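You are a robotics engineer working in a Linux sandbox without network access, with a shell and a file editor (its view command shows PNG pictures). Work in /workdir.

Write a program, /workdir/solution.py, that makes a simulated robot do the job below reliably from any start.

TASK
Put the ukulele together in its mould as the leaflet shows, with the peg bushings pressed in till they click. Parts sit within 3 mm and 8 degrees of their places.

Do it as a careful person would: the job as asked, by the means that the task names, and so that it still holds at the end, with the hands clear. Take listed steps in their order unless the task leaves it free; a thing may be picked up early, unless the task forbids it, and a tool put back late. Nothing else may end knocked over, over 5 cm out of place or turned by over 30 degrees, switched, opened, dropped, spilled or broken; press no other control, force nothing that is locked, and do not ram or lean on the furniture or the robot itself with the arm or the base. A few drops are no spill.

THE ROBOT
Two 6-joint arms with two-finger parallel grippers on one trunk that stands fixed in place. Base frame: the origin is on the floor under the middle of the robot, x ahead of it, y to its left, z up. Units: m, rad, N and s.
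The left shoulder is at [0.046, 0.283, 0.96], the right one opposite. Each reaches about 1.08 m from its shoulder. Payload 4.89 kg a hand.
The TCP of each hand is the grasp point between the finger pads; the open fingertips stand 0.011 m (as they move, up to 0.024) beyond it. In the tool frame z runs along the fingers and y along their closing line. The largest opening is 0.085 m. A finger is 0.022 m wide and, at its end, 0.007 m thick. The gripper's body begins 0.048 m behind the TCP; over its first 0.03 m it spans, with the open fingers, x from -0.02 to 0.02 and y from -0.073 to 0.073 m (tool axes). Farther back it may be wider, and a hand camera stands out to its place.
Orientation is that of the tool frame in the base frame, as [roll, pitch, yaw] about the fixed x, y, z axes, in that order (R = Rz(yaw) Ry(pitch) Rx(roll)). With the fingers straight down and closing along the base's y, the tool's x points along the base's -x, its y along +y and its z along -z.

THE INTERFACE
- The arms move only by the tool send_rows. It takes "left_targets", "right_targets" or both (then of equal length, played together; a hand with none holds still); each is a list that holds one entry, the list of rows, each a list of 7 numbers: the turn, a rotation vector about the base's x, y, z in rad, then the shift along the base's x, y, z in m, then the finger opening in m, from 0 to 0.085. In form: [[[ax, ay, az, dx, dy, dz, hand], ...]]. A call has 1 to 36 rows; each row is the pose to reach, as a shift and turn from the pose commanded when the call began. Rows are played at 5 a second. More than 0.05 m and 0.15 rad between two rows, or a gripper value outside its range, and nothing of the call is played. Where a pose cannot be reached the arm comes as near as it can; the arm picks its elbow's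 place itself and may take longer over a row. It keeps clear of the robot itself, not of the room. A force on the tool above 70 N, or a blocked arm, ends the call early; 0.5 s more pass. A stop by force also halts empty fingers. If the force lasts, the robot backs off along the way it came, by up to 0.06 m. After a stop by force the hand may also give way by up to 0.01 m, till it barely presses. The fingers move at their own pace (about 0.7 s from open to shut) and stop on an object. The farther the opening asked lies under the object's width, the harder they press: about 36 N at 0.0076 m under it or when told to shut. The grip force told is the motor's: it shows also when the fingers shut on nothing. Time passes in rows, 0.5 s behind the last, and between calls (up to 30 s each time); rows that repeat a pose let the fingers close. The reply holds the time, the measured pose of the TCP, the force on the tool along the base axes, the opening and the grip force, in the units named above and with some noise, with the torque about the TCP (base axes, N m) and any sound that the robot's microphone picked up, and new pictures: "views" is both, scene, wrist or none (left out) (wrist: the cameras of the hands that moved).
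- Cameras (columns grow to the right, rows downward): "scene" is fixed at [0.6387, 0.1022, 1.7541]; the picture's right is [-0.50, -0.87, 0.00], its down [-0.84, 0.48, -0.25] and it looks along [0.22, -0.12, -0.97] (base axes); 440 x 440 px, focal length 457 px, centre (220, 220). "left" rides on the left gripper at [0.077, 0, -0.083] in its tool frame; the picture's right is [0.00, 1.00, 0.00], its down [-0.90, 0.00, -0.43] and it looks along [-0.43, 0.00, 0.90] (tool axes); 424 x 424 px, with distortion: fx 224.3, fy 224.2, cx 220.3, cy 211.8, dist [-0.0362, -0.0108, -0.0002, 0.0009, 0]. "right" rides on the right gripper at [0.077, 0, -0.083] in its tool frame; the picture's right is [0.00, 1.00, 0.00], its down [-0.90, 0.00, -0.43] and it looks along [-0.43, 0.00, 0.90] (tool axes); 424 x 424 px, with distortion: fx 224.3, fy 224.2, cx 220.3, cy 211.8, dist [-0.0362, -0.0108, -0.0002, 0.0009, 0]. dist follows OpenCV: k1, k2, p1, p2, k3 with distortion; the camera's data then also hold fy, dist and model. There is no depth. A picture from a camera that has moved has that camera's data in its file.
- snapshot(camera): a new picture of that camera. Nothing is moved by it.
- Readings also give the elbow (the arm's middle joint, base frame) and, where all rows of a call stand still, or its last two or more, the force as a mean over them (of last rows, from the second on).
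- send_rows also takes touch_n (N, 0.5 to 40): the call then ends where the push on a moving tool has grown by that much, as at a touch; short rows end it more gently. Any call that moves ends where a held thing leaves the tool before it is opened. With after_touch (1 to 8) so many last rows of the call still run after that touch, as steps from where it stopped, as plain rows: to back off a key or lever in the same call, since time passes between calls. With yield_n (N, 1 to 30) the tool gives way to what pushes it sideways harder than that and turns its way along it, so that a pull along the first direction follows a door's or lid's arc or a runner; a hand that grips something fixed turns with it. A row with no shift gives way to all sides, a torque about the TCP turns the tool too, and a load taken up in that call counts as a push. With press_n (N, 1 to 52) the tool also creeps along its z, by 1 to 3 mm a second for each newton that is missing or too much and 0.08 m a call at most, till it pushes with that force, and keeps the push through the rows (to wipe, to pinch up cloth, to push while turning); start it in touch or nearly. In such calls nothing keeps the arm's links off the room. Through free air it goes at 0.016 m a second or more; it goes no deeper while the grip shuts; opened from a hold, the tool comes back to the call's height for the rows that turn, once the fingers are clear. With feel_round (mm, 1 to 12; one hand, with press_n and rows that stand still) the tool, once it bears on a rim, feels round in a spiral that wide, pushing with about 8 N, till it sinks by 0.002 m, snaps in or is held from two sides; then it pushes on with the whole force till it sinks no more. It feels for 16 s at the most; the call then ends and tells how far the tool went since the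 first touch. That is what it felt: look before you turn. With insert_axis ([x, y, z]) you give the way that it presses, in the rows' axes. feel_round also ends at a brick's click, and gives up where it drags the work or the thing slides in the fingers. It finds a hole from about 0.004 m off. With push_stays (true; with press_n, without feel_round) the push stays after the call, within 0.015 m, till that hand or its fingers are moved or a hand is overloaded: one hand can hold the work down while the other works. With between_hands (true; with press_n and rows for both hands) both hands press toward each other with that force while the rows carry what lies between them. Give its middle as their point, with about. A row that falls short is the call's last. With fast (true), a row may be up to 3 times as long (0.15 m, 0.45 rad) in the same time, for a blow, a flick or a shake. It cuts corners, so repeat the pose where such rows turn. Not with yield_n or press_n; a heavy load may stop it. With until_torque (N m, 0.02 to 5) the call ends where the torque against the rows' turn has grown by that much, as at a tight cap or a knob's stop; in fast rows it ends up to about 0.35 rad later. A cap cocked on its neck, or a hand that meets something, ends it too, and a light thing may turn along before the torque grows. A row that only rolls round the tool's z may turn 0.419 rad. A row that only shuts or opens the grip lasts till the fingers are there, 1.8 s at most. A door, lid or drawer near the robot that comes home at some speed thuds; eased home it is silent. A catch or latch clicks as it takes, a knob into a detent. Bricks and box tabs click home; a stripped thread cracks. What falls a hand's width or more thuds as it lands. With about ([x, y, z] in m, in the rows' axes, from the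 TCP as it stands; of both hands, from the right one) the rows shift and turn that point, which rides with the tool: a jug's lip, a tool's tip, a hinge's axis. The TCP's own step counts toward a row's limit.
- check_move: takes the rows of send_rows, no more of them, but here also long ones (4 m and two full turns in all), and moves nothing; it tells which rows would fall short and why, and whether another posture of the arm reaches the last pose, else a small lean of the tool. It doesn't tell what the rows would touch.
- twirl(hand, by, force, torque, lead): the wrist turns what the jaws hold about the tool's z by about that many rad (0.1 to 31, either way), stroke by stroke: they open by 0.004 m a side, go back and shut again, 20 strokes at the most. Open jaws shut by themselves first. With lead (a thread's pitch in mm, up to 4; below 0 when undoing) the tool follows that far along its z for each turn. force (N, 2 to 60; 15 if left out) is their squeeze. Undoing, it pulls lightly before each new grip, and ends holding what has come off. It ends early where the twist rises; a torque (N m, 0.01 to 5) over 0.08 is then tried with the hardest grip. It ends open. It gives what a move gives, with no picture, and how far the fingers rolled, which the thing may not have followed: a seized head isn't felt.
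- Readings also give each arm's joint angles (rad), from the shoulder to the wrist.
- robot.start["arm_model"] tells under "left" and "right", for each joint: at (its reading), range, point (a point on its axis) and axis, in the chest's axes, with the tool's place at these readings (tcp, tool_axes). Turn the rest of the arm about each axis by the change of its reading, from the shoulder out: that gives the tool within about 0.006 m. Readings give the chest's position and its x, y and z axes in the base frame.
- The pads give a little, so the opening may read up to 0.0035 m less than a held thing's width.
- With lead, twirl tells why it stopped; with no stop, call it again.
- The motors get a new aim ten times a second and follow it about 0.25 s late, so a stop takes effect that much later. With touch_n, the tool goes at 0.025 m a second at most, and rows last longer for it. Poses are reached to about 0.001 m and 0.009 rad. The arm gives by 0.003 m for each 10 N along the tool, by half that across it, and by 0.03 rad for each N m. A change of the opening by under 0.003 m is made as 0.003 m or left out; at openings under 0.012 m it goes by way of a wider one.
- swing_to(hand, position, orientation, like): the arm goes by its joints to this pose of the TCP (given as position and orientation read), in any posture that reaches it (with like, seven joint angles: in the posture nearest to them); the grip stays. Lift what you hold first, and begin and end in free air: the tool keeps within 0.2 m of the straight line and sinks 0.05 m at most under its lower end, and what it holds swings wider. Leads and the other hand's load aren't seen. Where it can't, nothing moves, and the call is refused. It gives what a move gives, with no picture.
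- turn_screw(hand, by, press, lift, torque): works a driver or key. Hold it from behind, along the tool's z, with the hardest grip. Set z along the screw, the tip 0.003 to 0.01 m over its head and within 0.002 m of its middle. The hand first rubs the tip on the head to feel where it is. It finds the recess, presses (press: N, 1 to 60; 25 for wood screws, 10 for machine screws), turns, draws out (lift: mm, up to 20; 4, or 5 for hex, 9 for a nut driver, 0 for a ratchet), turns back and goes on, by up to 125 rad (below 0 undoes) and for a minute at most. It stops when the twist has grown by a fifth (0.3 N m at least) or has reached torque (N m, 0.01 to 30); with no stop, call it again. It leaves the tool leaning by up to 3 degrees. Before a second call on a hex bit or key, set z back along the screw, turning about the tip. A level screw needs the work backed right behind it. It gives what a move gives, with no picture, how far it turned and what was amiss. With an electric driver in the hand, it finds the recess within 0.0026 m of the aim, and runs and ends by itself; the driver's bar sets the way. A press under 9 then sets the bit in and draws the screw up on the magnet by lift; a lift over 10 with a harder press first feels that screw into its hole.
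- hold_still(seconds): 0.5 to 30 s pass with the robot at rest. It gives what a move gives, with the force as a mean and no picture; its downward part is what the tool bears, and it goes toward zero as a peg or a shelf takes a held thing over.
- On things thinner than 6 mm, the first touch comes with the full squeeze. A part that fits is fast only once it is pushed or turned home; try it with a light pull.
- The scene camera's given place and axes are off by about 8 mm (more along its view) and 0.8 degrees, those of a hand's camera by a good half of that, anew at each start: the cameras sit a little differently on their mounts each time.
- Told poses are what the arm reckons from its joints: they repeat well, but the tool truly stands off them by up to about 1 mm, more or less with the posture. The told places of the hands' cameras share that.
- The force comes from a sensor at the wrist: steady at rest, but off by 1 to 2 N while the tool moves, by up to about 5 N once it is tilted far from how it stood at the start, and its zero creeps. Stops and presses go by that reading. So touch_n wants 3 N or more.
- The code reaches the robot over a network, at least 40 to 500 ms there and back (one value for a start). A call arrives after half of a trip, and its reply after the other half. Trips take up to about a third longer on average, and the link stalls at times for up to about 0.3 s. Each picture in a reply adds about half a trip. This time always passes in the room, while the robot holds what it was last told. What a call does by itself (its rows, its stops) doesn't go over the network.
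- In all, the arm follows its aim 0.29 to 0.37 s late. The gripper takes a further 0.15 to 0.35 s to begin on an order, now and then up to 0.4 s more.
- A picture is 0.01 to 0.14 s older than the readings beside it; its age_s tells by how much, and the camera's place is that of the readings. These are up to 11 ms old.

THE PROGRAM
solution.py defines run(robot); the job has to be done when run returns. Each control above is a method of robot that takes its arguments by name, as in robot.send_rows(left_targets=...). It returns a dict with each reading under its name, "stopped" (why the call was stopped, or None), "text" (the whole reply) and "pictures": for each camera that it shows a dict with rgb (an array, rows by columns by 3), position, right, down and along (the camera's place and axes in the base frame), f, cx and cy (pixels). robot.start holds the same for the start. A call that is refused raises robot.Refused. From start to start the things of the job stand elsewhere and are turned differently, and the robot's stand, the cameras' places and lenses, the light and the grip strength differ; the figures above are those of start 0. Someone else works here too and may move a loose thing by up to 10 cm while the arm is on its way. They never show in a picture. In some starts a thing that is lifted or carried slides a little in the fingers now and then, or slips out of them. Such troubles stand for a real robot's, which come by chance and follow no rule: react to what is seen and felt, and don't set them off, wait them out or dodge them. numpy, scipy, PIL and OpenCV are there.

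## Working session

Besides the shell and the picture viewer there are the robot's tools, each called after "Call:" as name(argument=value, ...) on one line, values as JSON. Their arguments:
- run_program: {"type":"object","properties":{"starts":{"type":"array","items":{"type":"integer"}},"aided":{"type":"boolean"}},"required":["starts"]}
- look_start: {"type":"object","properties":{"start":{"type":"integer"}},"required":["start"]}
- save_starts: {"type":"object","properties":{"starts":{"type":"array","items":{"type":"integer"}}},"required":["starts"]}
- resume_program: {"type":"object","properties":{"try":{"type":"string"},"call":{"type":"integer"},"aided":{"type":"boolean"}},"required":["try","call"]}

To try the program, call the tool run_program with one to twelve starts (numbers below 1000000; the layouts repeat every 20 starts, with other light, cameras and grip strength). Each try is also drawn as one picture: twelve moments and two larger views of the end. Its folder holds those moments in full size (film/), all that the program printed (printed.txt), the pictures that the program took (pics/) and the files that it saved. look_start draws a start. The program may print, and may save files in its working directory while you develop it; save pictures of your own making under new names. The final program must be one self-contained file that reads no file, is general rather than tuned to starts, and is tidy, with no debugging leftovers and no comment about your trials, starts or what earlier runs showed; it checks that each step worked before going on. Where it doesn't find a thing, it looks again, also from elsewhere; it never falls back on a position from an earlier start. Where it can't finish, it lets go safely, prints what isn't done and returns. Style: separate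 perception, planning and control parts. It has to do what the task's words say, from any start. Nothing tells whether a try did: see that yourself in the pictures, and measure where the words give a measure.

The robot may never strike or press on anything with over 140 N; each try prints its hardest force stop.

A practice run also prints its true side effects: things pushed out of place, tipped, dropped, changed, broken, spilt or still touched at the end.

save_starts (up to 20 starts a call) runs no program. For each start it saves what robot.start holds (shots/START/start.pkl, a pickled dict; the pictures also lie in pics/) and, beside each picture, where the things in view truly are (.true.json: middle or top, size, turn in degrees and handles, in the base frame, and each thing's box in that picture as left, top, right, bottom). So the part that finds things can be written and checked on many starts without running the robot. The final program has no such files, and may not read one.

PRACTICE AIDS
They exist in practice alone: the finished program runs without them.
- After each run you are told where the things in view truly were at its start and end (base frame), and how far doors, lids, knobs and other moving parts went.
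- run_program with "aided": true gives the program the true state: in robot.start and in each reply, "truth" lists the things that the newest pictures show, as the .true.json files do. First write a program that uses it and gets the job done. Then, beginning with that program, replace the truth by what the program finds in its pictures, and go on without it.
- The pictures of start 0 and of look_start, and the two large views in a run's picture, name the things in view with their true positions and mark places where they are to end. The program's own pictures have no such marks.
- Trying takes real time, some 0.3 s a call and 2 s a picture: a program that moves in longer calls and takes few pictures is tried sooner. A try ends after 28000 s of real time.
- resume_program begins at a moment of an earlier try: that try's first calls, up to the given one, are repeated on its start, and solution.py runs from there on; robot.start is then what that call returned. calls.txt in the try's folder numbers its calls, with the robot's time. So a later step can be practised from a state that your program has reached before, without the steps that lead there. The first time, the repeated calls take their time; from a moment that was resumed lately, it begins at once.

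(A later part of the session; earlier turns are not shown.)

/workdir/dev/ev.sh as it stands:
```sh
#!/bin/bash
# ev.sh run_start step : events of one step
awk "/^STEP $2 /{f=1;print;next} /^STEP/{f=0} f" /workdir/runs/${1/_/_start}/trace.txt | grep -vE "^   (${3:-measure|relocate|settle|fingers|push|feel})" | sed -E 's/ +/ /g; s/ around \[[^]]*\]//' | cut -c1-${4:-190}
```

```bash
cd /workdir/dev; cat src/o_grips.py
```

```text
RELEASE_GAP = 6 * MM
STEP_BACK = 0.022


@dataclass(eq=False)
class Grip:
    """A way to hold a part: the pinch, the tool's pose in the part's frame and a cost for a poor bite."""
    pinch: Pinch
    tool: Pose
    cost: float = 0.0

    def __post_init__(self):
        self.point, self.width = np.array(self.pinch.point) * MM, self.pinch.width * MM
        self.opening = min(self.width + self.pinch.gap * MM, WIDEST)
        self.slack = min(self.width + RELEASE_GAP, WIDEST)

    def lean(self, pose):
        return np.arccos(-0.999999 * (pose.R[2] @ self.tool.R[:, 2]))

    def suits(self, pose):
        """Whether, with the part in this pose, the tool comes from above and closes about level."""
        _, across, along = pose.R[2] @ self.tool.R
        return along < -0.45 and abs(across) < 0.25

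    @cached_property
    def awkwardness(self):
        """Low if, with the part upright, the tool stands steeply and the camera has the best view of it."""
        sight = np.arccos(unit(self.tool(CAMERA_MOUNT.p) - self.point)[2]) / DEG
        return ((sight - self.pinch.sight) / 20) ** 2 + (self.lean(Pose()) / (30 * DEG)) ** 2 + self.pinch.cost + self.cost


@dataclass
class Plan:
    """Which hand takes a part to the goal and how; if the other hand fetches it, with what grip and where they meet."""
    side: str
    grip: Grip
    goal: Pose
    fetch: Grip | None = None
    meeting: Pose | None = None


@dataclass
class Sweep:
    """Which hand slides a part along the bench, by what poses, and whether it drags it by its top."""
    side: str
    poses: list
    drags: bool


def other_side(side):
    return "left" if side == "right" else "right"


def closing_lines(pinch):
    if pinch.closing is None:
        return [heading(angle) for angle in np.arange(0, 360, 15) * DEG]
    return [pinch.closing, -pinch.closing]


def pinching(point, R, width, depth):
    """The tool pose that has the point well inside the pads, whose lowest corner is depth under it."""
    inset = min(depth / (abs(R[2, 0]) + abs(R[2, 2])), FINGER_WIDTH / 2)
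    return Pose(point - R @ [-np.sign(R[2, 0]) * (FINGER_WIDTH / 2 - inset), 0, fingertip(width) - inset], R)


def grips_from_above(kind, pose, shallow=1.0):
    """All usual grips by which the part may be taken as it lies."""
    for pinch in kind.pinches:
        point = pose(np.array(pinch.point) * MM)
        for closing in closing_lines(pinch):
            across = pose.R @ closing
            if abs(across[2]) < (0.5 if kind.is_long else 0.2):
                down = unit(across * across[2] - Z)
                for lean in np.arange(-46, 47, 4) * DEG:
                    along = turn(across * lean) @ down
                    R = np.c_[cross(across, along), across, along]
                    tool = pinching(point, R, pinch.width * MM, pinch.depth * shallow * MM)
                    yield Grip(pinch, pose.inv @ tool)


@lru_cache(maxsize=None)
def side_grips(kind):
    """The grips from all round that a part which has fallen over is turned by. The pads touch only its pinch."""
    grips = []
    for pinch in kind.side_pinches:
        point, width = np.array(pinch.point) * MM, pinch.width * MM
        for across, angle, x, inset in product(closing_lines(pinch), np.arange(0, 360, 5) * DEG,
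                                               (0, 5.5, -5.5, 8.5, -8.5), (4, 2) if kind.is_round else (4, 2, 1)):
            along = turn(across * angle) @ -Z
            R = np.c_[cross(across, along), across, along]
            tool = Pose(point - R @ [x * MM, 0, fingertip(width) - inset * MM], R)
            body = tool.inv(part_cloud(kind))
            wide = body[np.abs(body[:, 1]) > width / 2 + 0.3 * MM]
            if not np.any((np.abs(wide[:, 0]) < FINGER_WIDTH / 2 + 0.5 * MM) & (wide[:, 2] < fingertip(width) + 0.5 * MM)):
                grips.append(Grip(pinch, tool, 6 / inset + abs(x) / 10))
    return grips


def contact(points):
    """How the pads meet points in the tool's frame: their middle and width, the lesser bite and how askew it is."""
    insets = np.minimum(FINGER_WIDTH / 2 - np.abs(points[:, 0]), fingertip(0) - points[:, 2])
    points, insets = points[insets > -1.2 * MM], insets[insets > -1.2 * MM]
    low, high = points[:, 1].min(initial=1), points[:, 1].max(initial=-1)
    if high - low < 2.5 * MM:
        return 0, 0, 0, 0
    sides = points[:, 1] < low + 0.8 * MM, points[:, 1] > high - 0.8 * MM
    x, y, z = points[sides[1]].mean(0) - points[sides[0]].mean(0)
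    return (low + high) / 2, high - low, min(insets[side].max() for side in sides), np.hypot(x, z) / y


def rough_closings(kind, pose):
    """Closing lines along the part's axes, level or partly tilted with them, and for a short part all level ones."""
    lines = [unit(axis * (1, 1, share)) for axis in pose.R.T if abs(axis[2]) < 0.75
             for share in ((0, 0.4, 0.7) if abs(axis[2]) > 0.15 else (0,))]
    lines += [] if kind.is_long else [heading(angle) for angle in np.arange(0, 180, 15) * DEG]
    return lines + [-line for line in lines]


def rough_grips(kind, pose, relief):
    """Grips by any two opposite sides or corners, as deep as there is room. They get a part out of a tight spot."""
    points, gap = pose(cloud(kind.pieces, 1.2 * MM + kind.radius / 100)), 5
    for across, share in product(rough_closings(kind, pose), (0, 0.2, -0.2, 0.38, -0.38)):
        up = unit(Z - across * across[2])
        frame = Pose(pose(kind.middle), np.c_[cross(across, up), across, up])
        along, _, heights = frame.inv(points).T
        place = share * np.ptp(along)
        heights = heights[np.abs(along - place) < 5 * MM]
        if not len(heights) or 0 < abs(place) < 6 * MM:
            continue
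        depth = np.clip(np.ptp(heights) - 0.7 * MM, MM, 0.02)
        point = frame(np.array([place, 0, heights.max() - 0.3 * depth]))
        for lean in np.arange(-45, 46, 6) * DEG:
            along = turn(across * lean) @ -up
            R = np.c_[cross(across, along), across, along]
            middle, width, _, _ = contact(pinching(point, R, 0, 0.7 * depth).inv(points))
            if 0 < width < WIDEST - gap * MM:
                pinch = Pinch(pose.inv(point + across * middle) / MM, across @ pose.R, width / MM, gap=gap, steady=False)
                tool = pinching(point + across * middle, R, width, 0.7 * depth)
                tool = tool.shifted(up / up[2] * max(0.0, overlap(tool, (width, width + gap * MM), relief) + 0.2 * MM))
                middle, _, bite, skew = contact(tool.inv(points))
                if bite > 0.8 * MM and skew < 0.7 and abs(middle) < 2 * MM:
                    yield Grip(pinch, pose.inv @ tool, 5 * abs(share) + 6 * MM / min(bite, 4 * MM) + 6 * skew)


def pinched(grip, tool):
    """The tool's pose in the part's frame once the closing pads have centred and squared the part."""
    R = tool.R
    if grip.pinch.closing is not None:
        R = turn_between(R[:, 1], grip.tool.R[:, 1]) @ R
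    lever = tool.inv(grip.point) * (1, 0, 1)
    return Pose(grip.point - R @ lever, R)


def stepped_back(tool, rise, back=STEP_BACK):
    """The pose from which the camera sees what was between the fingers."""
    return tool.shifted(way_out(tool) * rise - back * ahead(tool))


def backed(tool, distance):
    return tool.shifted(-tool.R[:, 2] * distance)


def overlap(tool, openings, relief, own=None, room=4):
    """How much higher the hand has to stay to clear the relief; infinite if it meets the part's own."""
    most = -np.inf
    for opening in openings:
        fingers, rest = map(tool, hand_cloud(round(opening / MM)))
        if own and own.clearance(rest, room) < room * MM:
            return np.inf
        most = max(most, 0.4 * MM - relief.clearance(fingers, 1), room * MM - relief.clearance(rest, room))
    return most


def strain(model, tool, rise, reserve=1.0):
    """How far the wrist is from its usual spin; infinite if this pose or the view of it is out of reach."""
    if not model.reaches(tool, tool.shifted(way_out(tool) * rise), stepped_back(tool, rise + 0.01), reserve=reserve):
        return np.inf
    return 0.4 * abs(model.posture(tool)[5] + 2.6)


def seats_of(step, host):
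    """The poses that the part may take in its host."""
    turns = step.kind.turns or 24
    return [host @ step.seat @ Pose(R=turn(Z * 2 * np.pi * k / turns)) for k in range(turns)]


def crowding(relief, places):
    """How much stands about each place that is higher than it."""
    return sum(weight * np.clip(relief.height(places, margin) - places[..., 2], 0, most)
               for margin, most, weight in ((15, 0.02, 15), (30, 0.003, 300), (45, 0.04, 4), (80, 0.04, 3)))


def free_place(bench, relief, model):
    """The most open place on the bench that is near to an arm."""
    places = bench.places(np.arange(-370, 240, 10), np.arange(-255, -100, 10))
    return places[np.argmin(crowding(relief, places) + np.linalg.norm(places - model.base, axis=1))]


def landing(kind, pose, ground):
    """How a part that is slid to this pose comes to lie: flat if it is borne all round, else as it is; None if it can't."""
    flat = laid_flat(kind, pose, ground)
    points = flat(part_cloud(kind))
    gaps = points[:, 2] - ground.height(points, -1)
    x, y, _ = (points[gaps < gaps.min() + 2.5 * MM] - flat(kind.middle)).T
    angles = np.sort(np.arctan2(y, x))
    if np.diff(np.r_[angles, angles[0] + 2 * np.pi]).max() < 160 * DEG:
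        return flat.shifted(-Z * gaps.min())
    return pose if ground.clearance(pose(part_cloud(kind)), -2) > -2.5 * MM else None


def finger_ways(thing, step, drags):
    """Tool poses by which the shut fingers push a part from behind, or drag it by the front of its top."""
    way = unit(step)
    frame = Pose(thing.middle * (1, 1, 0), np.c_[way, cross(Z, way), Z])
    points = frame.inv(thing.pose(part_cloud(thing.kind)))
    x, _, z = points[np.abs(points[:, 1]) < 8 * MM].T
    place = max(x.max() - 8 * MM, 0) * thing.kind.is_long if drags else x.min()
    near = z[np.abs(x - place) < np.abs(x - place).min() + 5 * MM]
    angles = np.arange(0, 360, 45) * DEG
    for lean, azimuth, spin in product((5, 15, 25, 35, 45), angles, angles):
        R = leaning(azimuth, lean * DEG) @ turn(Z * spin)
        tips = hand_cloud(0)[0] @ R.T
        foot = tips[tips[:, 2] < tips[:, 2].min() + 0.5 * MM].mean(0)
        front = np.max((tips - foot)[tips[:, 2] - foot[2] < np.ptp(near) + MM] @ way)
        start = [place, 0, near.max() - MM] if drags else [place - front - 2 * MM, 0, near.min() + 1.2 * MM]
        yield Pose(frame(np.array(start)) - foot, R)


class Planner:
    """Chooses how a part is held, so that the hand fits both where it lies and where it goes."""

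    def __init__(self, bench, models, thing, step, host):
        self.bench, self.models, self.thing, self.kind, self.step = bench, models, thing, thing.kind, step
        self.seats = seats_of(step, host)
        self.relief, self.tried = bench.relief(without=thing), bench.tried(thing)
        self.own, self.own_seated = (Relief(bench.floor, Thing(self.kind, pose).pieces) for pose in (thing.pose, self.seats[0]))
        for name in ("grips", "taking", "seating", "direct", "onward"):
            setattr(self, name, lru_cache(maxsize=None)(getattr(self, name)))

    def grips(self, pose):
        """Groups of the grips that may take the part in this pose, the likelier first."""
        usual = [list(grips_from_above(self.kind, pose, shallow)) for shallow in (1.0, 0.7)]
        return usual * (self.kind in BRACES or pose.tilt < 0.6) + [[grip for grip in side_grips(self.kind) if grip.suits(pose)]]

    def repeats(self, tool):
        """How often the tool has gone for the part in about this pose, in vain."""
        return sum(np.all(np.less(tool.apart(other), (8 * MM, 25 * DEG))) for other in self.tried)

    def taking(self, side, grip, pose):
        """The cost of taking the part in this pose. A pose that is only planned needs more reach to spare."""
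        tool, is_here = pose @ grip.tool, pose is self.thing.pose
        cost = strain(self.models[side], tool, 0.045, 1 if is_here else 3)
        if cost < np.inf and overlap(tool, (grip.width, grip.opening), self.relief, self.own if is_here else None) <= 0:
            return cost + 4 * is_here * self.repeats(tool)
        return np.inf

    def seating(self, side, grip):
        """The cost and the seat for the easiest way to put the part in with this grip."""
        if grip.lean(Pose()) > 61 * DEG or not grip.pinch.steady:
            return np.inf, None
        costs = [strain(self.models[side], seat @ grip.tool, self.step.entry * MM + 0.02) for seat in self.seats]
        for cost, seat in sorted(zip(costs, self.seats), key=lambda entry: entry[0]):
            if (cost < np.inf
                    and overlap(seat @ grip.tool, (grip.width, grip.slack), self.relief, self.own_seated) <= self.step.early * MM
                    and (self.kind not in BRACES or plan_rocking(self.models[side], self.kind, seat.shifted(X * 3 * MM), grip))):
                return cost + grip.awkwardness, seat
        return np.inf, None

    def direct(self, pose):
        """The best plan that takes the part from this pose to its seat, or None."""
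        best, lowest = None, np.inf
        for grips in self.grips(pose):
            for grip, side in product(sorted(grips, key=lambda grip: grip.awkwardness), self.models):
                if grip.pinch.steady and grip.lean(Pose()) < 61 * DEG and grip.awkwardness < lowest:
                    if (cost := self.taking(side, grip, pose)) < lowest:
                        effort, seat = self.seating(side, grip)
                        if cost + effort < lowest:
                            best, lowest = Plan(side, grip, seat), cost + effort
            if best:
                return best
        return self.two_handed(pose) if self.kind in BRACES else None

    def two_handed(self, pose):
        """A plan in which one hand fetches the part and hands it to the other."""
        upright = list(grips_from_above(self.kind, Pose()))
        for side in ("right", "left"):
            firsts = [(cost, grip) for grip in self.grips(pose)[0] if (cost := self.taking(other_side(side), grip, pose)) < np.inf]
            seconds = [(*self.seating(side, grip), grip) for grip in upright if firsts]
            pairs = [(a + b, fetch, grip, seat) for a, fetch in firsts for b, seat, grip in seconds
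                     if b < np.inf and abs(fetch.point[1] - grip.point[1]) > 0.035]
            for _, fetch, grip, seat in sorted(pairs, key=lambda pair: pair[0]):
                if hands_apart(fetch, grip) and (meeting := self.meeting(side, fetch, grip)):
                    return Plan(side, grip, seat, fetch, meeting)
        return None

    def meeting(self, side, fetch, grip):
        """A pose for the part low over the bench's front at which both hands reach it from above."""
        left, right = (grip, fetch) if side == "left" else (fetch, grip)
        across = Y * np.sign(left.point[1] - right.point[1])
        up = -unit((fetch.tool.R[:, 2] + grip.tool.R[:, 2]) * (1, 0, 1))
        bulk = np.concatenate([part_cloud(self.kind), *(way.tool(points) for way in (fetch, grip) for points in hand_cloud(24))])
        for place, yaw in product(self.bench.places((-200, -120, -40), (-205,)), np.array([0, 15, -15, 30, -30]) * DEG):
            pose = clear_of(self.relief, Pose(place, turn(Z * yaw) @ np.array([cross(across, up), across, up])), bulk, 7 * MM)
            if max(strain(self.models[side], pose @ grip.tool, 0.06, 3),
                   strain(self.models[other_side(side)], pose @ fetch.tool, 0.06, 3)) < np.inf:
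                return pose
        return None

    @cached_property
    def clearings(self):
        """Frames on the open bench, turned all ways."""
        yaws = np.array([0, 180, 90, 270, *range(30, 360, 90), *range(60, 360, 90)]) * DEG + self.bench.mould.yaw
        places = [free_place(self.bench, self.relief, model) for model in self.models.values()]
        return [Pose.level(place, yaw) for place, yaw in product(places, yaws)]

    @cached_property
    def stops(self):
        """Poses in which the part may be set down on its way: on its stand, across a rail or on the open bench."""
        kind, bench = self.kind, self.bench
        if kind.stand:
            return [bench.homes[kind]] if kind in bench.homes else []
        lies = [R for R in kind.lies if R[2, 2] > -0.5 and (R[2, 2] < 0.5 or kind not in (PEG, PIN))]
        lies += [turn(X * np.pi / 2)] * (kind is BUSHING)
        rails = [riser.pose @ Pose.level(rail.mean(0) * (1, 1, 2) - 0.02 * Y, yaw * DEG)
                 for riser in bench.of_kind(SOUNDBOARD.stand, False) * (kind in BARS)
                 for rail, yaw in product(riser.kind.pieces[:2], (-90, 90))]
        return [frame @ standing(kind, 0, R) for R, frame in product(lies, rails + self.clearings)]

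    def setting(self, side, grip, stop):
        """The cost of setting the part down at a stop. Unless it is to stand there, it may fall a little."""
        tool = stop @ grip.tool
        if not grip.suits(stop) or strain(self.models[side], tool, 0.03, 2) == np.inf:
            return np.inf
        fall = max(0.0, overlap(tool, (grip.width, grip.slack), self.relief))
        return fall / (2 * MM) if fall < (2 * MM if stop.tilt < 0.1 else 12 * MM) else np.inf

    def transfer(self, pose, stop, more=()):
        """The best plan that takes the part from this pose to a stop, or None. It may use more than the usual grips."""
        best, lowest = None, np.inf
        grips = [(grip.cost + grip.pinch.cost + (grip.lean(pose) ** 2 + grip.lean(stop) ** 2) / 0.3, grip)
                 for grips in (*self.grips(pose), more) for grip in grips if grip.suits(stop)]
        for (cost, grip), side in product(sorted(grips, key=lambda entry: entry[0]), self.models):
            if cost < lowest and self.taking(side, grip, pose) < np.inf:
                if (cost := cost + self.setting(side, grip, stop)) < lowest:
                    best, lowest = Plan(side, grip, stop), cost
        return best

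    def onward(self, pose, stages, more=()):
        """The first move of a way to the seat by so many stops, or None."""
        if not stages:
            return self.direct(pose)
        return next((plan for stop in self.stops if stop is not pose and self.onward(stop, stages - 1)
                     and (plan := self.transfer(pose, stop, more))), None)

    def dumps(self):
        """Poses in open places in which the part may be let go: more upright than it is, or about as it lies."""
        kind, here = self.kind, self.thing.pose
        if kind.stand:
            righted = turn(unit(cross(here.R[:, 2], Z)) * min(here.tilt, 13 * DEG)) @ here.R
            frames = [Pose.level(home(kind.middle * (1, 1, 0)), home.yaw - here.yaw) for home in self.stops]
        else:
            righted, frames = laid_flat(kind, here, self.relief).R, self.clearings
        return ([stop for stop in self.stops if stop.tilt < here.tilt - 1]
                + [frame @ standing(kind, 0, R) for R, frame in product((righted, here.R), frames)])

    def detour(self):
        """A plan that sets the part down on its way; failing that, anyhow in an open place."""
        here = self.thing.pose
        if plan := self.onward(here, 1):
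            return plan
        rough = tuple(grip for grip in rough_grips(self.kind, here, self.relief)
                      if any(self.taking(side, grip, here) < np.inf for side in self.models))
        return (self.onward(here, 1, rough) or self.onward(here, 2, rough)
                or next(filter(None, (self.transfer(here, stop, rough) for stop in self.dumps())), None))

    def slides(self):
        """The steps by which the part can be slid, best first: to where it can be taken, and toward open ground."""
        kind, here, relief = self.kind, self.thing.pose, self.relief
        points, ranked = here(part_cloud(kind)), []
        points = points[points[:, 2] > relief.height(points) - 2.5 * MM]
        for angle, length in product(np.arange(0, 360, 30) * DEG + here.yaw, (0.025, 0.045, 0.075)):
            step = heading(angle) * length
            front = points[self.own.height(points + unit(step) * 6 * MM) < self.bench.floor + 0.5 * MM]
            if not len(front) or relief.clearance(front + np.linspace(0, step, 16)[:, None]) < -2.5 * MM:
                continue
            pose = landing(kind, here.shifted(step), relief)
            if pose and pose(kind.middle)[2] > self.thing.middle[2] - 0.02 and not self.bench.is_cluttered(pose(kind.middle)):
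                can_take = any(self.taking(side, grip, pose) < np.inf
                               for grips in self.grips(pose) for grip in grips[::3] for side in self.models)
                low = np.r_[pose(kind.middle)[:2], pose(kind.corners)[:, 2].min() + MM]
                ranked.append((crowding(relief, low) + step[0] + 5 * (not can_take), step))
        return [step for _, step in sorted(ranked, key=lambda entry: entry[0])]

    def sweep(self):
        """A way to slide the part to a better place, or None. After vain tries, other directions come first."""
        if self.kind.pocket and not self.thing.astray:
            return None
        sides = sorted(self.models, key=lambda side: np.linalg.norm(self.models[side].base - self.thing.middle))
        steps = self.slides()[:12]
        tries = len(self.tried)
        for step, drags, side in product(steps[tries // 2:] + steps[:tries // 2], (False, True), sides):
            for start in finger_ways(self.thing, step, drags):
                poses = [start] + straight(start, start.shifted(step), 0.004)
                if (not self.repeats(start) and self.models[side].reaches(start, poses[-1], start.shifted(Z * 0.03))
                        and all(overlap(pose, (0,), self.relief, room=2) <= 0 for pose in poses[::2] + poses[-1:])):
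                    return Sweep(side, poses, drags)
        return None


def hands_apart(fetch, grip):
    """Whether two hands that hold one part stay clear of each other as they come and go."""
    giver, taker = (np.concatenate(hand_cloud(round(way.opening / MM) + 6)) for way in (fetch, grip))
    tree, taker = cKDTree(fetch.tool(giver[::7])), grip.tool(taker)
    if tree.query(taker[::7], distance_upper_bound=0.02)[0].min() < 0.016:
        return False
    return cKDTree(fetch.tool(giver)).query(taker, distance_upper_bound=0.02)[0].min() > 0.016
```

```bash
cd /workdir/dev; ./ev.sh 045_216 15 | cut -c1-220 | head -70; echo ------; ./ev.sh 045_216 10 | cut -c1-200 | tail -50; cat cs.py
```

```text
STEP 15 saddle call 658 t 1659.0 cpu 529 MB 656
 plan right saddle [ 776.5 -200.7 756.8] yaw0.4 up[0. 0. 1.] | A [0 0] w3 lean26 az-90 | A [0 0] w3 lean26 az0 call 658
 FORCED 0.6790861121603547
PRINT saddle: the part slipped out of the fingers
 SLIP saddle after 8.2 s [100.8 14.7 61.7] call 669
 found 0.91 saddle [ 959.5 -156.3 819.5] yaw-89.7 up[0. 0. 1.] True TRUTH [([880.0, -185.0, 812.0], 55.0, 0)] cpu 10 call 677
 plan right saddle [ 959.5 -156.3 819.5] yaw-89.7 up[0. 0. 1.] | A [0 0] w3 lean26 az0 | A [0 0] w3 lean26 az0 call 677
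PRINT saddle: the fingers missed the saddle
------
STEP 10 peg bushing call 367 t 841.6 cpu 155 MB 400
 plan left peg bushing [ 812.4 -195.7 758.8] yaw0.4 up[-0. 0. 1.] | A [0 0] w12 lean26 az-60 | A [0 0] w12 lean26 az-30 call 367
 FORCED 0.6517886163785298
PRINT peg bushing: the part slipped out of the fingers
 SLIP peg bushing after 14.9 s [ 10.1 385.8 8.6] call 377
 found 1.06 peg bushing [807. 174.1 745.5] yaw-90.0 up[-0. 0. -1.] True TRUTH [([808.0, 175.0, 745.0], -10.0, 180)] cpu 9 call 385
 detour peg bushing [807. 174.1 745.5] yaw-90.0 up[-0. 0. -1.] ('left', 'B 7.0 w12 lean15 az30', 'B 7.0 w12 lean15 az-60', 'peg bushing [704.4 265.4 744.8] yaw-180.0 up[-0. 0. -1.]') cpu 37
 found 1.06 peg bushing [704.2 264. 745.8] yaw-90.0 up[ 0. 0. -1.] True TRUTH [([705.0, 265.0, 745.0], -99.0, 180)] cpu 6 call 403
 detour peg bushing [704.2 264. 745.8] yaw-90.0 up[ 0. 0. -1.] ('left', 'A -9.0 w7 lean50 az180', 'B -9.0 w7 lean40 az-0', 'peg bushing [704.4 265.4 746.2] yaw90.0 up[0. 1. 0.]') cpu 41
 found 1.06 peg bushing [715.1 265.2 745.5] yaw-90.0 up[-0. -0. -1.] True TRUTH [([716.0, 266.0, 745.0], -92.0, 180)] cpu 6 call 421
 detour peg bushing [715.1 265.2 745.5] yaw-90.0 up[-0. -0. -1.] ('left', 'A -8.0 w7 lean45 az-180', 'B -8.0 w7 lean45 az-90', 'peg bushing [704.4 265.4 746.2] yaw-0.0 up[0. 1. 0.]') cpu 41
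 found 0.98 peg bushing [704.1 254.4 745.5] yaw-90.0 up[ 0. -0. -1.] True TRUTH [([705.0, 255.0, 745.0], -179.0, 180)] cpu 6 call 440
 detour peg bushing [704.1 254.4 745.5] yaw-90.0 up[ 0. -0. -1.] ('left', 'A -9.0 w7 lean50 az180', 'B -9.0 w7 lean40 az-0', 'peg bushing [704.4 265.4 746.2] yaw90.0 up[0. 1. 0.]') cpu 40
 found 1.02 peg bushing [699.4 262.4 745.4] yaw-261.9 up[-0. 0.95 0.33] True TRUTH [([700.0, 263.0, 745.0], 52.0, 70)] cpu 6 call 458
 detour peg bushing [699.4 262.4 745.4] yaw-261.9 up[-0. 0.95 0.33] ('left', 'A -5.0 w12 lean51 az-172', 'B -5.0 w12 lean20 az-0', 'peg bushing [704.4 265.4 744.8] yaw90.0 up[0. 0. 1.]') cpu
 found 1.08 peg bushing [703.6 264.8 745.2] yaw-1.2 up[0. 0. 1.] False TRUTH [([704.0, 265.0, 745.0], 18.0, 0)] cpu 7 call 476
 plan left peg bushing [703.6 264.8 745.2] yaw-1.2 up[0. 0. 1.] | A [0 0] w12 lean26 az-31 | A [0 0] w12 lean26 az-30 call 476
 sight moved [-0.32 -0.57 -0.05] [0.05 0.09 0. ] ('truth', [1.0, 0.5, -0.6], 2, 0)
 lower True [0.15 0.12 9.29]
 ! heard: snap
exec(open('/workdir/dev/tk.py').read())
_r=open('/workdir/dev/rec.py').read()
exec(_r[_r.index('class Recorder'):_r.index('FITS = []')]); exec(_r[_r.index('def gd('):_r.index('_fit = Job.fit')])
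def loadjob(fn):
    n,o=pickle.load(open(fn,'rb')); return unpack(o,None)
STEPS=leaflet()
def load_log(d):
    if os.path.exists(d+'/log.pkl'): return pickle.load(open(d+'/log.pkl','rb'))[1]
    L=[]
    with open(d+'/log.pkls','rb') as f:
        while True:
            try: L.append(pickle.load(f))
            except EOFError: return L
def thaw(o,log):
    if isinstance(o,tuple) and o and isinstance(o[0],str):
        if o[0]=='#pic':
            r=log[o[1]][2]; d=list(r['pictures'].values())[0]; p=Picture(d,unpack(o[2],None),unpack(o[3],None),o[4]); p.clear=np.unpackbits(o[5])[:424*424].reshape(424,424).copy(); p.truth=r.get('truth',[]); p.call=o[1]; return p
        if o[0]=='#step': return [s for s in STEPS if s.kind.name==o[1] and (s.kind is NUT or np.allclose(s.place,o[2],atol=1.5))][0]
    if isinstance(o,list): return [thaw(v,log) for v in o]
    return unpack(o,None)
def cases(pattern,name,steps,first=False):
    for d in sorted(glob.glob(f'/workdir/runs/{pattern}')):
        if not os.path.exists(d+'/cases.pkl'): continue
        C=[c for c in pickle.load(open(d+'/cases.pkl','rb')) if c[0]==name and c[1] in steps]
        if first: C=[c for i,c in enumerate(C) if i==0 or C[i-1][1]!=c[1]]
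        if C:
            log=load_log(d)
            for c in C: yield d.split('start')[-1]+':%d'%c[1],thaw(c[2],log),unpack(c[3],None)
def logpic(job,log,k):
    """snapshot k of a log as a calibrated picture"""
    m,kw,r=log[k]; s=kw['camera']; a=job.arms[s]; d=r['pictures'][s]
    w=[x[2][s+'_gripper_width'] for x in log[:k] if x[0]!='snapshot'][-1]
    p=Picture(d,None,told_pose(d).shifted(a.offset)@a.told_mount.inv,w); p.aim(a.mount); p.truth=r.get('truth',[]); p.call=k; return p
from PIL import Image, ImageDraw
exec(_r[_r.index('def overlay_image'):_r.index('_refit = refit')])
```

```bash
cd /workdir/dev; cat src/e_kit.py | sed -n 1,400p
```

```text
@dataclass(eq=False)
class Pinch:
    """Where a part may be held (mm). Without a closing line it is round and any will do.

    'depth' is how far below the point the fingers reach, 'gap' how much wider they come.
    A part is put in only by a pinch that holds it 'steady'. In the fingers it is best
    seen at 'sight' degrees from its upright.
    """
    point: tuple
    closing: np.ndarray | None
    width: float
    depth: float = 0.0
    gap: float = 9.0
    cost: float = 0.0
    steady: bool = True
    sight: float = 0.0


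@dataclass(eq=False)
class Kind:
    """The drawing of a part, with its underside at z = 0.

    'rests' are the heights (mm) above the bench at which it may stand, 'pocket' is how deep it
    stands in the tray, 'turns' the number of ways round that it fits (0: any) and 'grain' the
    mesh (mm) on which it is searched. 'slant' is how far (degrees) it may lie from level,
    and 'likeness' the share of its edges that has to show. It is laid out on its 'stand'.
    'falls' are the turns by which it may fall over; then it is held by its 'side_pinches'.
    'in_hand', 'bare' and 'fallen' are its looks between the fingers, out of its pocket and on its side.
    """
    name: str
    shape: Shape
    pieces: list
    pinches: list = field(default_factory=list)
    rests: tuple = (0,)
    pocket: float = 0.0
    turns: int = 1
    grain: float = 3.0
    slant: float = 0.1
    likeness: float = 0.5
    stand: "Kind | None" = None
    falls: tuple = ()
    side_pinches: list = field(default_factory=list)
    in_hand: Shape | None = None
    bare: Shape | None = None
    fallen: Shape | None = None

    def __post_init__(self):
        self.corners = np.concatenate(self.pieces)
        self.middle = (self.corners.min(0) + self.corners.max(0)) / 2
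        self.radius = np.linalg.norm(self.corners - self.middle, axis=1).max()
        self.lies = [turn(vector) for vector in (0 * Z, *self.falls)]
        self.is_round = any(pinch.closing is None for pinch in self.pinches)
        self.is_long = self.radius > 0.05

    def look(self, pose):
        """The edges that the part shows in this pose, whatever it lies on."""
        if pose.tilt < 0.7:
            return (self.bare or self.shape).on_any_ground
        return (self.fallen or Shape(Silhouette(self.pieces, EITHER, self.grain))).on_any_ground


def mirrored(points):
    return np.r_[points, np.asarray(points)[::-1] * (1, -1)]


# The mould, the body, the soundboard and the neck share their x and y: x runs from the neck
# joint toward the tail.
WAIST = np.array([(0.55, 0), (0.71, 15), (1.87, 31.88), (4.93, 42.54), (12.63, 53.31), (25.27, 61.23),
                  (42, 64.15), (59.9, 61.59), (77.88, 55.55), (94.01, 52.26), (110.41, 55.45),
                  (130.38, 66.26), (152.04, 77.89), (178, 82.15), (202.09, 77.72), (220.28, 65.27),
                  (232.86, 46.37), (239.81, 22.25), (240.28, 0)]) * (1, -1)
HEAD = np.array([(-289.14, 0), (-285.5, 10.18), (-281.48, 20), (-276.96, 25.92), (-266, 28.06),
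                 (-240, 27.83), (-217.96, 26.29), (-209.62, 24.26), (-204.59, 20)]) * (1, -1)
PEG_PLACES = [(x, y) for x in (-260.8, -223.85) for y in (15, -15)]
NOTCHES = [(42.88, 61), (178.81, 79)]
BRACE_SECTION = (7, 11.7)
NECK_DOWELS = (-170.62, -14.66)
PIN_ROW = (21, 7, -7, -21)
BOARD, NEST, REST, RIM = 12, 37.1, 51.7, 64.3
NECK_TOP, HEAD_TOP, BRIDGE_TOP, PIN_DOT = 52.1, 49.25, 8.5, 30.3


def draw_mould():
    side, lining, inner = curve(WAIST, 3.0), curve(WAIST, 2.0), curve(WAIST, 7.5)
    outlines = [box(x, y, 16.5, 7.05, NEST, DARKER) for x, y in PEG_PLACES]
    outlines += [
        box(-242.33, 0, 77.2, 60.5, NEST, LIGHTER, pitch=5, margin=4),
        Outline([(23.5, -45), (23.5, 45)], RIM, LIGHTER, closed=False, pitch=4),
        Outline([(227.5, 35), (227.5, -35)], RIM, LIGHTER, closed=False, pitch=4),
        *both_sides([(12.7, 0), (12.7, -9.7), (0, -7)], RIM, LIGHTER, pitch=1.5, margin=1.5)]
    for stretch in (lining[4:21], lining[25:60], lining[64:]):
        outlines += both_sides(stretch, RIM, LIGHTER, pitch=99)
    for x, y in NOTCHES:
        for cheek in ([(x - 3.75, -y), (x - 3.75, 4 - y)], [(x + 3.75, 4 - y), (x + 3.75, -y)]):
            outlines += both_sides(cheek, RIM, LIGHTER, pitch=1, margin=0.5)
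    pieces = [block(-158, 0, 274, 71, 0, BOARD),
              prism(mirrored([(-21, -35), (-13, -84), (128, -94), (257, -94)]), 0, BOARD),
              block(-242.33, 0, 77.2, 60.5, BOARD, NEST), block(-159, 0, 24, 32, BOARD, REST),
              prism(mirrored(side[side[:, 0] < 24]), BOARD, RIM),
              prism(mirrored(side[side[:, 0] > 227]), BOARD, RIM)]
    for y in (-1, 1):
        pieces += [prism(np.r_[side[k:k + 5], inner[k:k + 5]] * (1, y), BOARD, RIM) for k in range(16, 80, 4)]
        pieces += [turned((7, BOARD), (7, 74), x=x, y=y * out) for x, out in ((11.5, 58), (95, 56.5), (221, 72))]
    return Kind("mould", Shape(*outlines), pieces)


def draw_base_board():
    """What shows of the mould beside the neck."""
    return Shape(*both_sides([(-195, -35.2), (-23, -35.2)], BOARD, PALER, facing="none", pitch=4),
                 *both_sides([(-20.5, -40), (-14, -80)], BOARD, PALER, facing="none"),
                 *both_sides([(-11, -84.2), (20, -84.2)], BOARD, PALER, facing="none", pitch=3))


def draw_hollow():
    """The open body as it shows from afar: dark red inside its pale lining."""
    inner = curve(WAIST, 7.5, 36)
    inner = mirrored(inner[(inner[:, 0] > 23.5) & (inner[:, 0] < 228)])
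    return Kind("body", Shape(Outline(inner, RIM, REDDER + DARKER, pitch=9)), [prism(inner, 0, RIM)], grain=4)


def stand_pieces(span, length, height):
    """Two rails and the low bar that joins them."""
    return [block(x, 0, 10, length, 0, height) for x in (-span / 2, span / 2)] + [block(0, 0, span - 10, 18, 0, 4)]


def draw_soundboard():
    side = curve(WAIST)
    shape = Shape(ring(82.8, 0, 43.3, 2.5, DARKER, count=40),
                  *[ring(164.3, y, 4.8, 2.5, DARKER, count=10) for y in PIN_ROW],
                  *both_sides(side[3:], 2.5, LIGHTER, pitch=99, facing="none"),
                  *both_sides([(13.4, 0), (13.4, -10.56), (0, -7.75)], 2.5, LIGHTER, pitch=2, margin=1.5, facing="none"))
    hole = np.array([82.8, 0])
    sectors = [np.r_[side[a:b + 1:3], side[[b]], hole + 21.5 * unit(side[[a, b]] - hole)]
               for a, b in ((0, 18), (18, 36), (36, 57), (57, 89))]
    pieces = [prism(sector * (1, y), 0, 2.5) for sector in sectors for y in (-1, 1)]
    pieces += [turned((3, 2.5), (3, 7), x=158.75, y=y) for y in (-30, 30)]

    def across_hole(places, cost, steady):
        spans = hole - mirrored(side[places])
        return [Pinch((*(hole - span / 2 - 10.5 * unit(span)), 1.25), np.r_[unit(span), 0], np.linalg.norm(span) - 21,
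                      8, 12, cost, steady) for span in spans]

    pinches = across_hole(slice(8, 12), 0, True) + across_hole(slice(14, 48, 5), 5, False)
    riser = Kind("riser", Shape(), [piece - 4 * MM * X for piece in stand_pieces(147, 84, 12)])
    return Kind("soundboard", shape, pieces, pinches, rests=(12, 0), stand=riser)


def dowel(x, y, foot):
    """A round-topped locating pin."""
    sections = [(3 * np.cos(angle), foot + 3.2 + 1.5 * np.sin(angle)) for angle in (0, 0.4, 0.8, 1.2, 1.5)]
    return Silhouette([turned((3, foot), *sections, x=x, y=y)], -REDDER, 0.8)


def draw_neck_top():
    """What the fretboard is lined up with."""
    return Shape(*[dowel(x, 0, NECK_TOP) for x in NECK_DOWELS],
                 *both_sides([(-190, -18.08), (-5, -22.4)], NECK_TOP, REDDER, facing="none", pitch=8))


def draw_nut_slot():
    """What the nut is lined up with: the fretboard's end."""
    return Shape(Outline([(-114.5, 17), (-114.5, -17)], 4.7, DARKER - REDDER, closed=False, pitch=1.5),
                 *both_sides([(-113, -18), (-45, -19.65)], 4.7, EITHER, facing="none", pitch=3))


def draw_neck():
    head = curve(HEAD, count=30)
    shape = Shape(*[ring(x, y, 8.3, HEAD_TOP, DARKER) for x, y in PEG_PLACES],
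                  *[dowel(x, 0, NECK_TOP) for x in NECK_DOWELS],
                  *both_sides([(-190, -18.06), (0, -22.54), (0, -6), (12.07, -8.5), (12.07, 0)], NECK_TOP, REDDER,
                              facing="none", pitch=3),
                  *both_sides(head, HEAD_TOP, REDDER, facing="none", pitch=99))
    pieces = [prism(mirrored(head[::3]), 37, HEAD_TOP), block(-197.3, 0, 3.6, 35, NECK_TOP, NECK_TOP + 3),
              prism(mirrored([(-205, -18), (0, -22.54)]), 32, NECK_TOP),
              block(-20, 0, 40, 43, 0, NECK_TOP), block(6, 0, 12, 17, 0, NECK_TOP)]
    pinches = [Pinch((x, 0, NECK_TOP - 6), Y, 45 + x * 0.047, 10, 14) for x in (-115, -100)]
    cradle = [block(-21.5, 0, 24, 66, 0, 37), *[block(-21.5, y, 24, 11, 0, 46) for y in (-27.5, 27.5)]]
    return Kind("neck", shape, pieces, pinches, slant=0.4, stand=Kind("cradle", Shape(), cradle))


def draw_fretboard():
    corners = mirrored([(-114.5, -17.96), (114.5, -23.51)])
    shape = Shape(Outline(corners, 4.7, REDDER, facing="none", pitch=4),
                  *[ring(x, 0, 4.6, 4.7, LIGHTER, count=10) for x in (-35.67, -6.63, 31.15, 81.22)],
                  *[ring(x, 0, 3.5, 4.7, DARKER, count=8) for x in (-95.3, 60.68)])
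    pinches = [Pinch((x, 0, 3), Y, 41.5 + x * 0.048, 3.2, 12, abs(x) / 40, abs(x) < 30) for x in range(-80, 81, 20)]
    marks = np.linspace(*corners[:2], 9)
    slices = [prism(mirrored(marks[k:k + 2]), 0, 5) for k in range(8)]
    return Kind("fretboard", shape, slices, pinches, rests=(12, 0), grain=2, falls=(X * np.pi / 2, -X * np.pi / 2),
                stand=Kind("riser", Shape(), stand_pieces(140, 29, 12)))


def draw_bridge():
    body = block(0, 0, 24, 70, 0, BRIDGE_TOP)
    shape = Shape(Silhouette([body], REDDER, 2.5), box(-6, 0, 3.53, 50.7, BRIDGE_TOP, DARKER, pitch=3),
                  *[ring(5.55, y, 5.1, BRIDGE_TOP, DARKER - REDDER, count=10) for y in PIN_ROW],
                  *[ring(0, y, 3.5, BRIDGE_TOP, DARKER - REDDER, count=8) for y in (-30, 30)])
    pinches = [Pinch((0, 0, 5.5), X, 24, 4.2), Pinch((0, 0, 5.5), Y, 70, 4.2)]
    return Kind("bridge", shape, [body], pinches, rests=(0, 14), grain=1.5, falls=(Y * np.pi / 2, -Y * np.pi / 2, Y * np.pi),
                side_pinches=[Pinch((x, 0, 4.25), Y, 70, steady=False) for x in (-8, 0, 8)])


def draw_bar(name, width, length, height, pinch):
    body = block(0, 0, width, length, 0, height)
    return Kind(name, Shape(Silhouette([body], PALER, width / 2.5)), [body], [pinch], rests=(11, 0), pocket=3, turns=2,
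                grain=1.2, falls=(Y * np.pi / 2,), in_hand=Shape(Silhouette([body], EITHER, width / 8)),
                side_pinches=[Pinch((0, 0, height - 3), Y, length, steady=False)])


def draw_brace(name, length):
    width, height = BRACE_SECTION
    body = block(0, 0, width, length, 0, height)
    sides = np.array([X, -X, Z, -Z])
    faces = [Silhouette([body[(body - body.mean(0)) @ side > 0]], PALER, 2.5) for side in sides]

    def nearest_face(eye):
        return faces[np.argmax(sides @ eye)](eye)

    places = [y for y in np.arange(-60, 61, 10) if abs(y) < length / 2 - 12]
    pinches = [Pinch((0, y, z), closing, across, depth, cost=abs(y) / 20, steady=abs(y) < 25)
               for y in places for z, closing, across, depth in ((8, X, width, 5), (height / 2, Z, height, 2.6))]
    shape = Shape(nearest_face, Silhouette([body], WARMER, 5))
    slices = [block(0, y, width, length / 8, 0, height) for y in (np.arange(8) - 3.5) * length / 8]
    return Kind(name, shape, slices, pinches, rests=(8, 4, 0), turns=2, grain=2, slant=0.4, falls=(Y * np.pi / 2,),
                in_hand=Shape(Silhouette([body], EITHER, 0.9)), fallen=shape)


def draw_peg():
    pieces = [block(0, 0, 16, 6.4, 0, 14.8), turned((13.1, 15.2), (13.1, 26.2)), turned((5, 26.2), (5, 49.7))]
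    gleam = [block(0, 0, 14.3, 5.5, 0, 13.8), turned((11.4, 14.4), (11.4, 25.7)), turned((2.8, 25.7), (2.8, 50))]
    shape = Shape(Silhouette(pieces[1:], EITHER), ring(0, 0, 13.1, 26.2, WARMER), ring(0, 0, 3, 49.7, LIGHTER, count=8))
    in_hand = Shape(arc_toward_eye(ring(0, 0, 13, 26.2, EITHER, count=32), -0.75),
                    Silhouette([turned((4.9, 26.2), (4.9, 48.2), (3.6, 48.8))], EITHER, 0.9))
    return Kind("tuning peg", shape, pieces, [Pinch((0, 0, 20), None, 13.1, 7)], rests=(5,), pocket=9, turns=2,
                grain=1.2, falls=(X * np.pi / 2, Y * np.pi / 2), in_hand=in_hand,
                bare=Shape(Silhouette(pieces, EITHER), *shape.outlines[1:]), fallen=Shape(Silhouette(gleam, EITHER)),
                side_pinches=[Pinch((0, 0, 42), X, 5), Pinch((0, 0, 42), Y, 5)])


def draw_bushing():
    pieces = [turned((7.8, 0), (7.8, 6.8)), turned((12.4, 6.8), (12.4, 9.7))]
    shape = Shape(Silhouette(pieces, PALER), ring(0, 0, 5.6, 9.7, DARKER, count=12))
    return Kind("peg bushing", shape, pieces, [Pinch((0, 0, 8.2), None, 12.4, 3.5, 7)], rests=(14, 0), turns=0, grain=1.2,
                falls=(X * 71 * DEG, unit(X + Y) * np.pi),
                side_pinches=[Pinch((0, 0, 8.2), X, 12.4, steady=False), Pinch((0, 0, 2.5), X, 7.8, steady=False)])


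def draw_pin():
    egg = [(7.8 * np.sqrt(1 - t * t), 25.5 + 5.5 * t) for t in (-0.85, -0.7, -0.4, 0, 0.4, 0.7, 0.88)]
    pieces = [turned((2.4, 0), (4, 1.3), (4.5, 21)), turned(*egg)]
    shape = Shape(Silhouette(pieces, DARKER), ring(0, 0, 2.8, PIN_DOT, LIGHTER, count=8))
    return Kind("bridge pin", shape, pieces, [Pinch((0, 0, 25.5), None, 7.8, 5, sight=28)], rests=(4,), pocket=10, turns=0,
                grain=1.0, falls=(X * 86 * DEG,), in_hand=Shape(Silhouette(pieces, EITHER, 0.7)),
                side_pinches=[Pinch((0, 0, 25.5), X, 7.8, sight=28)])


def draw_tray():
    posts = [(x, 18) for x in (38, 74, 110, 146)]
    shape = Shape(box(0, 0, 341, 68, 14, np.array([0, -1.0, 1.0]), pitch=8, facing="none"),
                  *[ring(x, y, 4.5, 20, WARMER, count=8) for x, y in posts])
    return Kind("tray", shape, [block(0, 0, 341, 68, 0, 14), *[turned((5, 14), (5, 21), x=x, y=y) for x, y in posts]], grain=2)


def draw_rack():
    shape = Shape(*[box(x, 0, 10, 56, 8, REDDER, pitch=3) for x in (-40, 40)],
                  *both_sides([(-33, -9), (33, -9)], 4, WARMER, pitch=4))
    return Kind("rack", shape, stand_pieces(80, 56, 8), turns=2, grain=2, likeness=0.3)


MOULD, HOLLOW, TRAY, RACK = draw_mould(), draw_hollow(), draw_tray(), draw_rack()
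SOUNDBOARD, NECK, FRETBOARD, BRIDGE = draw_soundboard(), draw_neck(), draw_fretboard(), draw_bridge()
SHORT_BRACE, LONG_BRACE = BRACES = draw_brace("short brace", 122), draw_brace("long brace", 158)
PEG, BUSHING, PIN = draw_peg(), draw_bushing(), draw_pin()
NUT, SADDLE = BARS = (draw_bar("nut", 4.8, 35.5, 9.5, Pinch((0, 0, 7.3), X, 4.8, 3, sight=50)),
                      draw_bar("saddle", 3, 49.6, 11.3, Pinch((0, 0, 8.8), X, 3, 3.6)))


@dataclass(eq=False)
class Step:
    """One part's way into its host. All heights are in millimetres.

    The part meets its host at 'entry' above its seat, where its 'keys' have to be within
    'play' of their places. It may be let go as 'early' above its seat; with a 'drop' it is let
    go at least that high, and falls home. Once seated, it hides up to 'sunk'.
    With a 'lead', it goes down in that pose beside its seat's, and 'nudge' is the force (N) that helps it
    over a rim. It is sighted from its 'views': a step back, and steps along the host's x and y.
    """
    kind: Kind
    host: Kind
    place: tuple
    entry: float
    keys: list
    play: float = 0.25
    early: float = 0.0
    drop: float = 0.0
    sunk: float = 0.0
    lead: Pose | None = None
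    views: tuple = ((22, 0, 0),)
    nudge: float = 8.0
    landmarks: Shape | None = None

    @property
    def seat(self):
        return Pose(np.array(self.place) * MM)


def leaflet():
    """The steps in the order of the leaflet."""
    steps = [Step(kind, MOULD, (x, 0, RIM - 11.7), 11.7, [(0, -y), (0, y)], play=0.4, early=1, sunk=11)
             for kind, (x, y) in zip(BRACES, NOTCHES)]
    steps += [Step(SOUNDBOARD, MOULD, (0, 0, RIM), 9.7, [(10, 0), (220, 0)], play=0.45, early=3.5)]
    steps += [Step(PEG, MOULD, (x, y, NEST - 10.1), 10.1, [(-7, 0), (7, 0)], early=4.5, sunk=10.1)
              for x, y in PEG_PLACES]
    heel_clear = Pose(np.array([-0.5, 0, NECK_TOP]) * MM, turn(Y * DEG)) @ Pose(-Z * NECK_TOP * MM)
    steps += [Step(NECK, MOULD, (-0.3, 0, RIM + 2.5 - NECK_TOP), NECK_TOP, [(6, 0)], play=0.4, early=1,
                   lead=heel_clear, nudge=0, landmarks=draw_base_board())]
    steps += [Step(BUSHING, NECK, (x, y, HEAD_TOP - 6.8), 19.6, [(0, 0)], play=0.3, early=9, drop=9, sunk=6.8)
              for x, y in PEG_PLACES]
    steps += [Step(FRETBOARD, NECK, (-75.33, 0, NECK_TOP), 4.7, [(-95, 0), (61, 0)], play=0.3,
                   views=((130, 0, -36), (22, 0, -36)), landmarks=draw_neck_top()),
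              Step(BRIDGE, SOUNDBOARD, (158.75, 0, 2.5), 4.5, [(0, -30), (0, 30)]),
              Step(NUT, FRETBOARD, (-117.35, 0, 0), 5, [(0, -15), (0, 15)], early=1.5, sunk=3,
                   views=((42, 0, 0),), landmarks=draw_nut_slot()),
              Step(SADDLE, BRIDGE, (-6, 0, BRIDGE_TOP - 5), 5, [(0, -24), (0, 24)], early=0.5, sunk=5,
                   views=((30, 0, 0),))]
    steps += [Step(PIN, BRIDGE, (5.55, y, BRIDGE_TOP - 22.3), 22.3, [(0, 0)], early=16, drop=8, sunk=22.3,
                   views=((15, 26, 0),))
              for y in PIN_ROW]
    return steps
```

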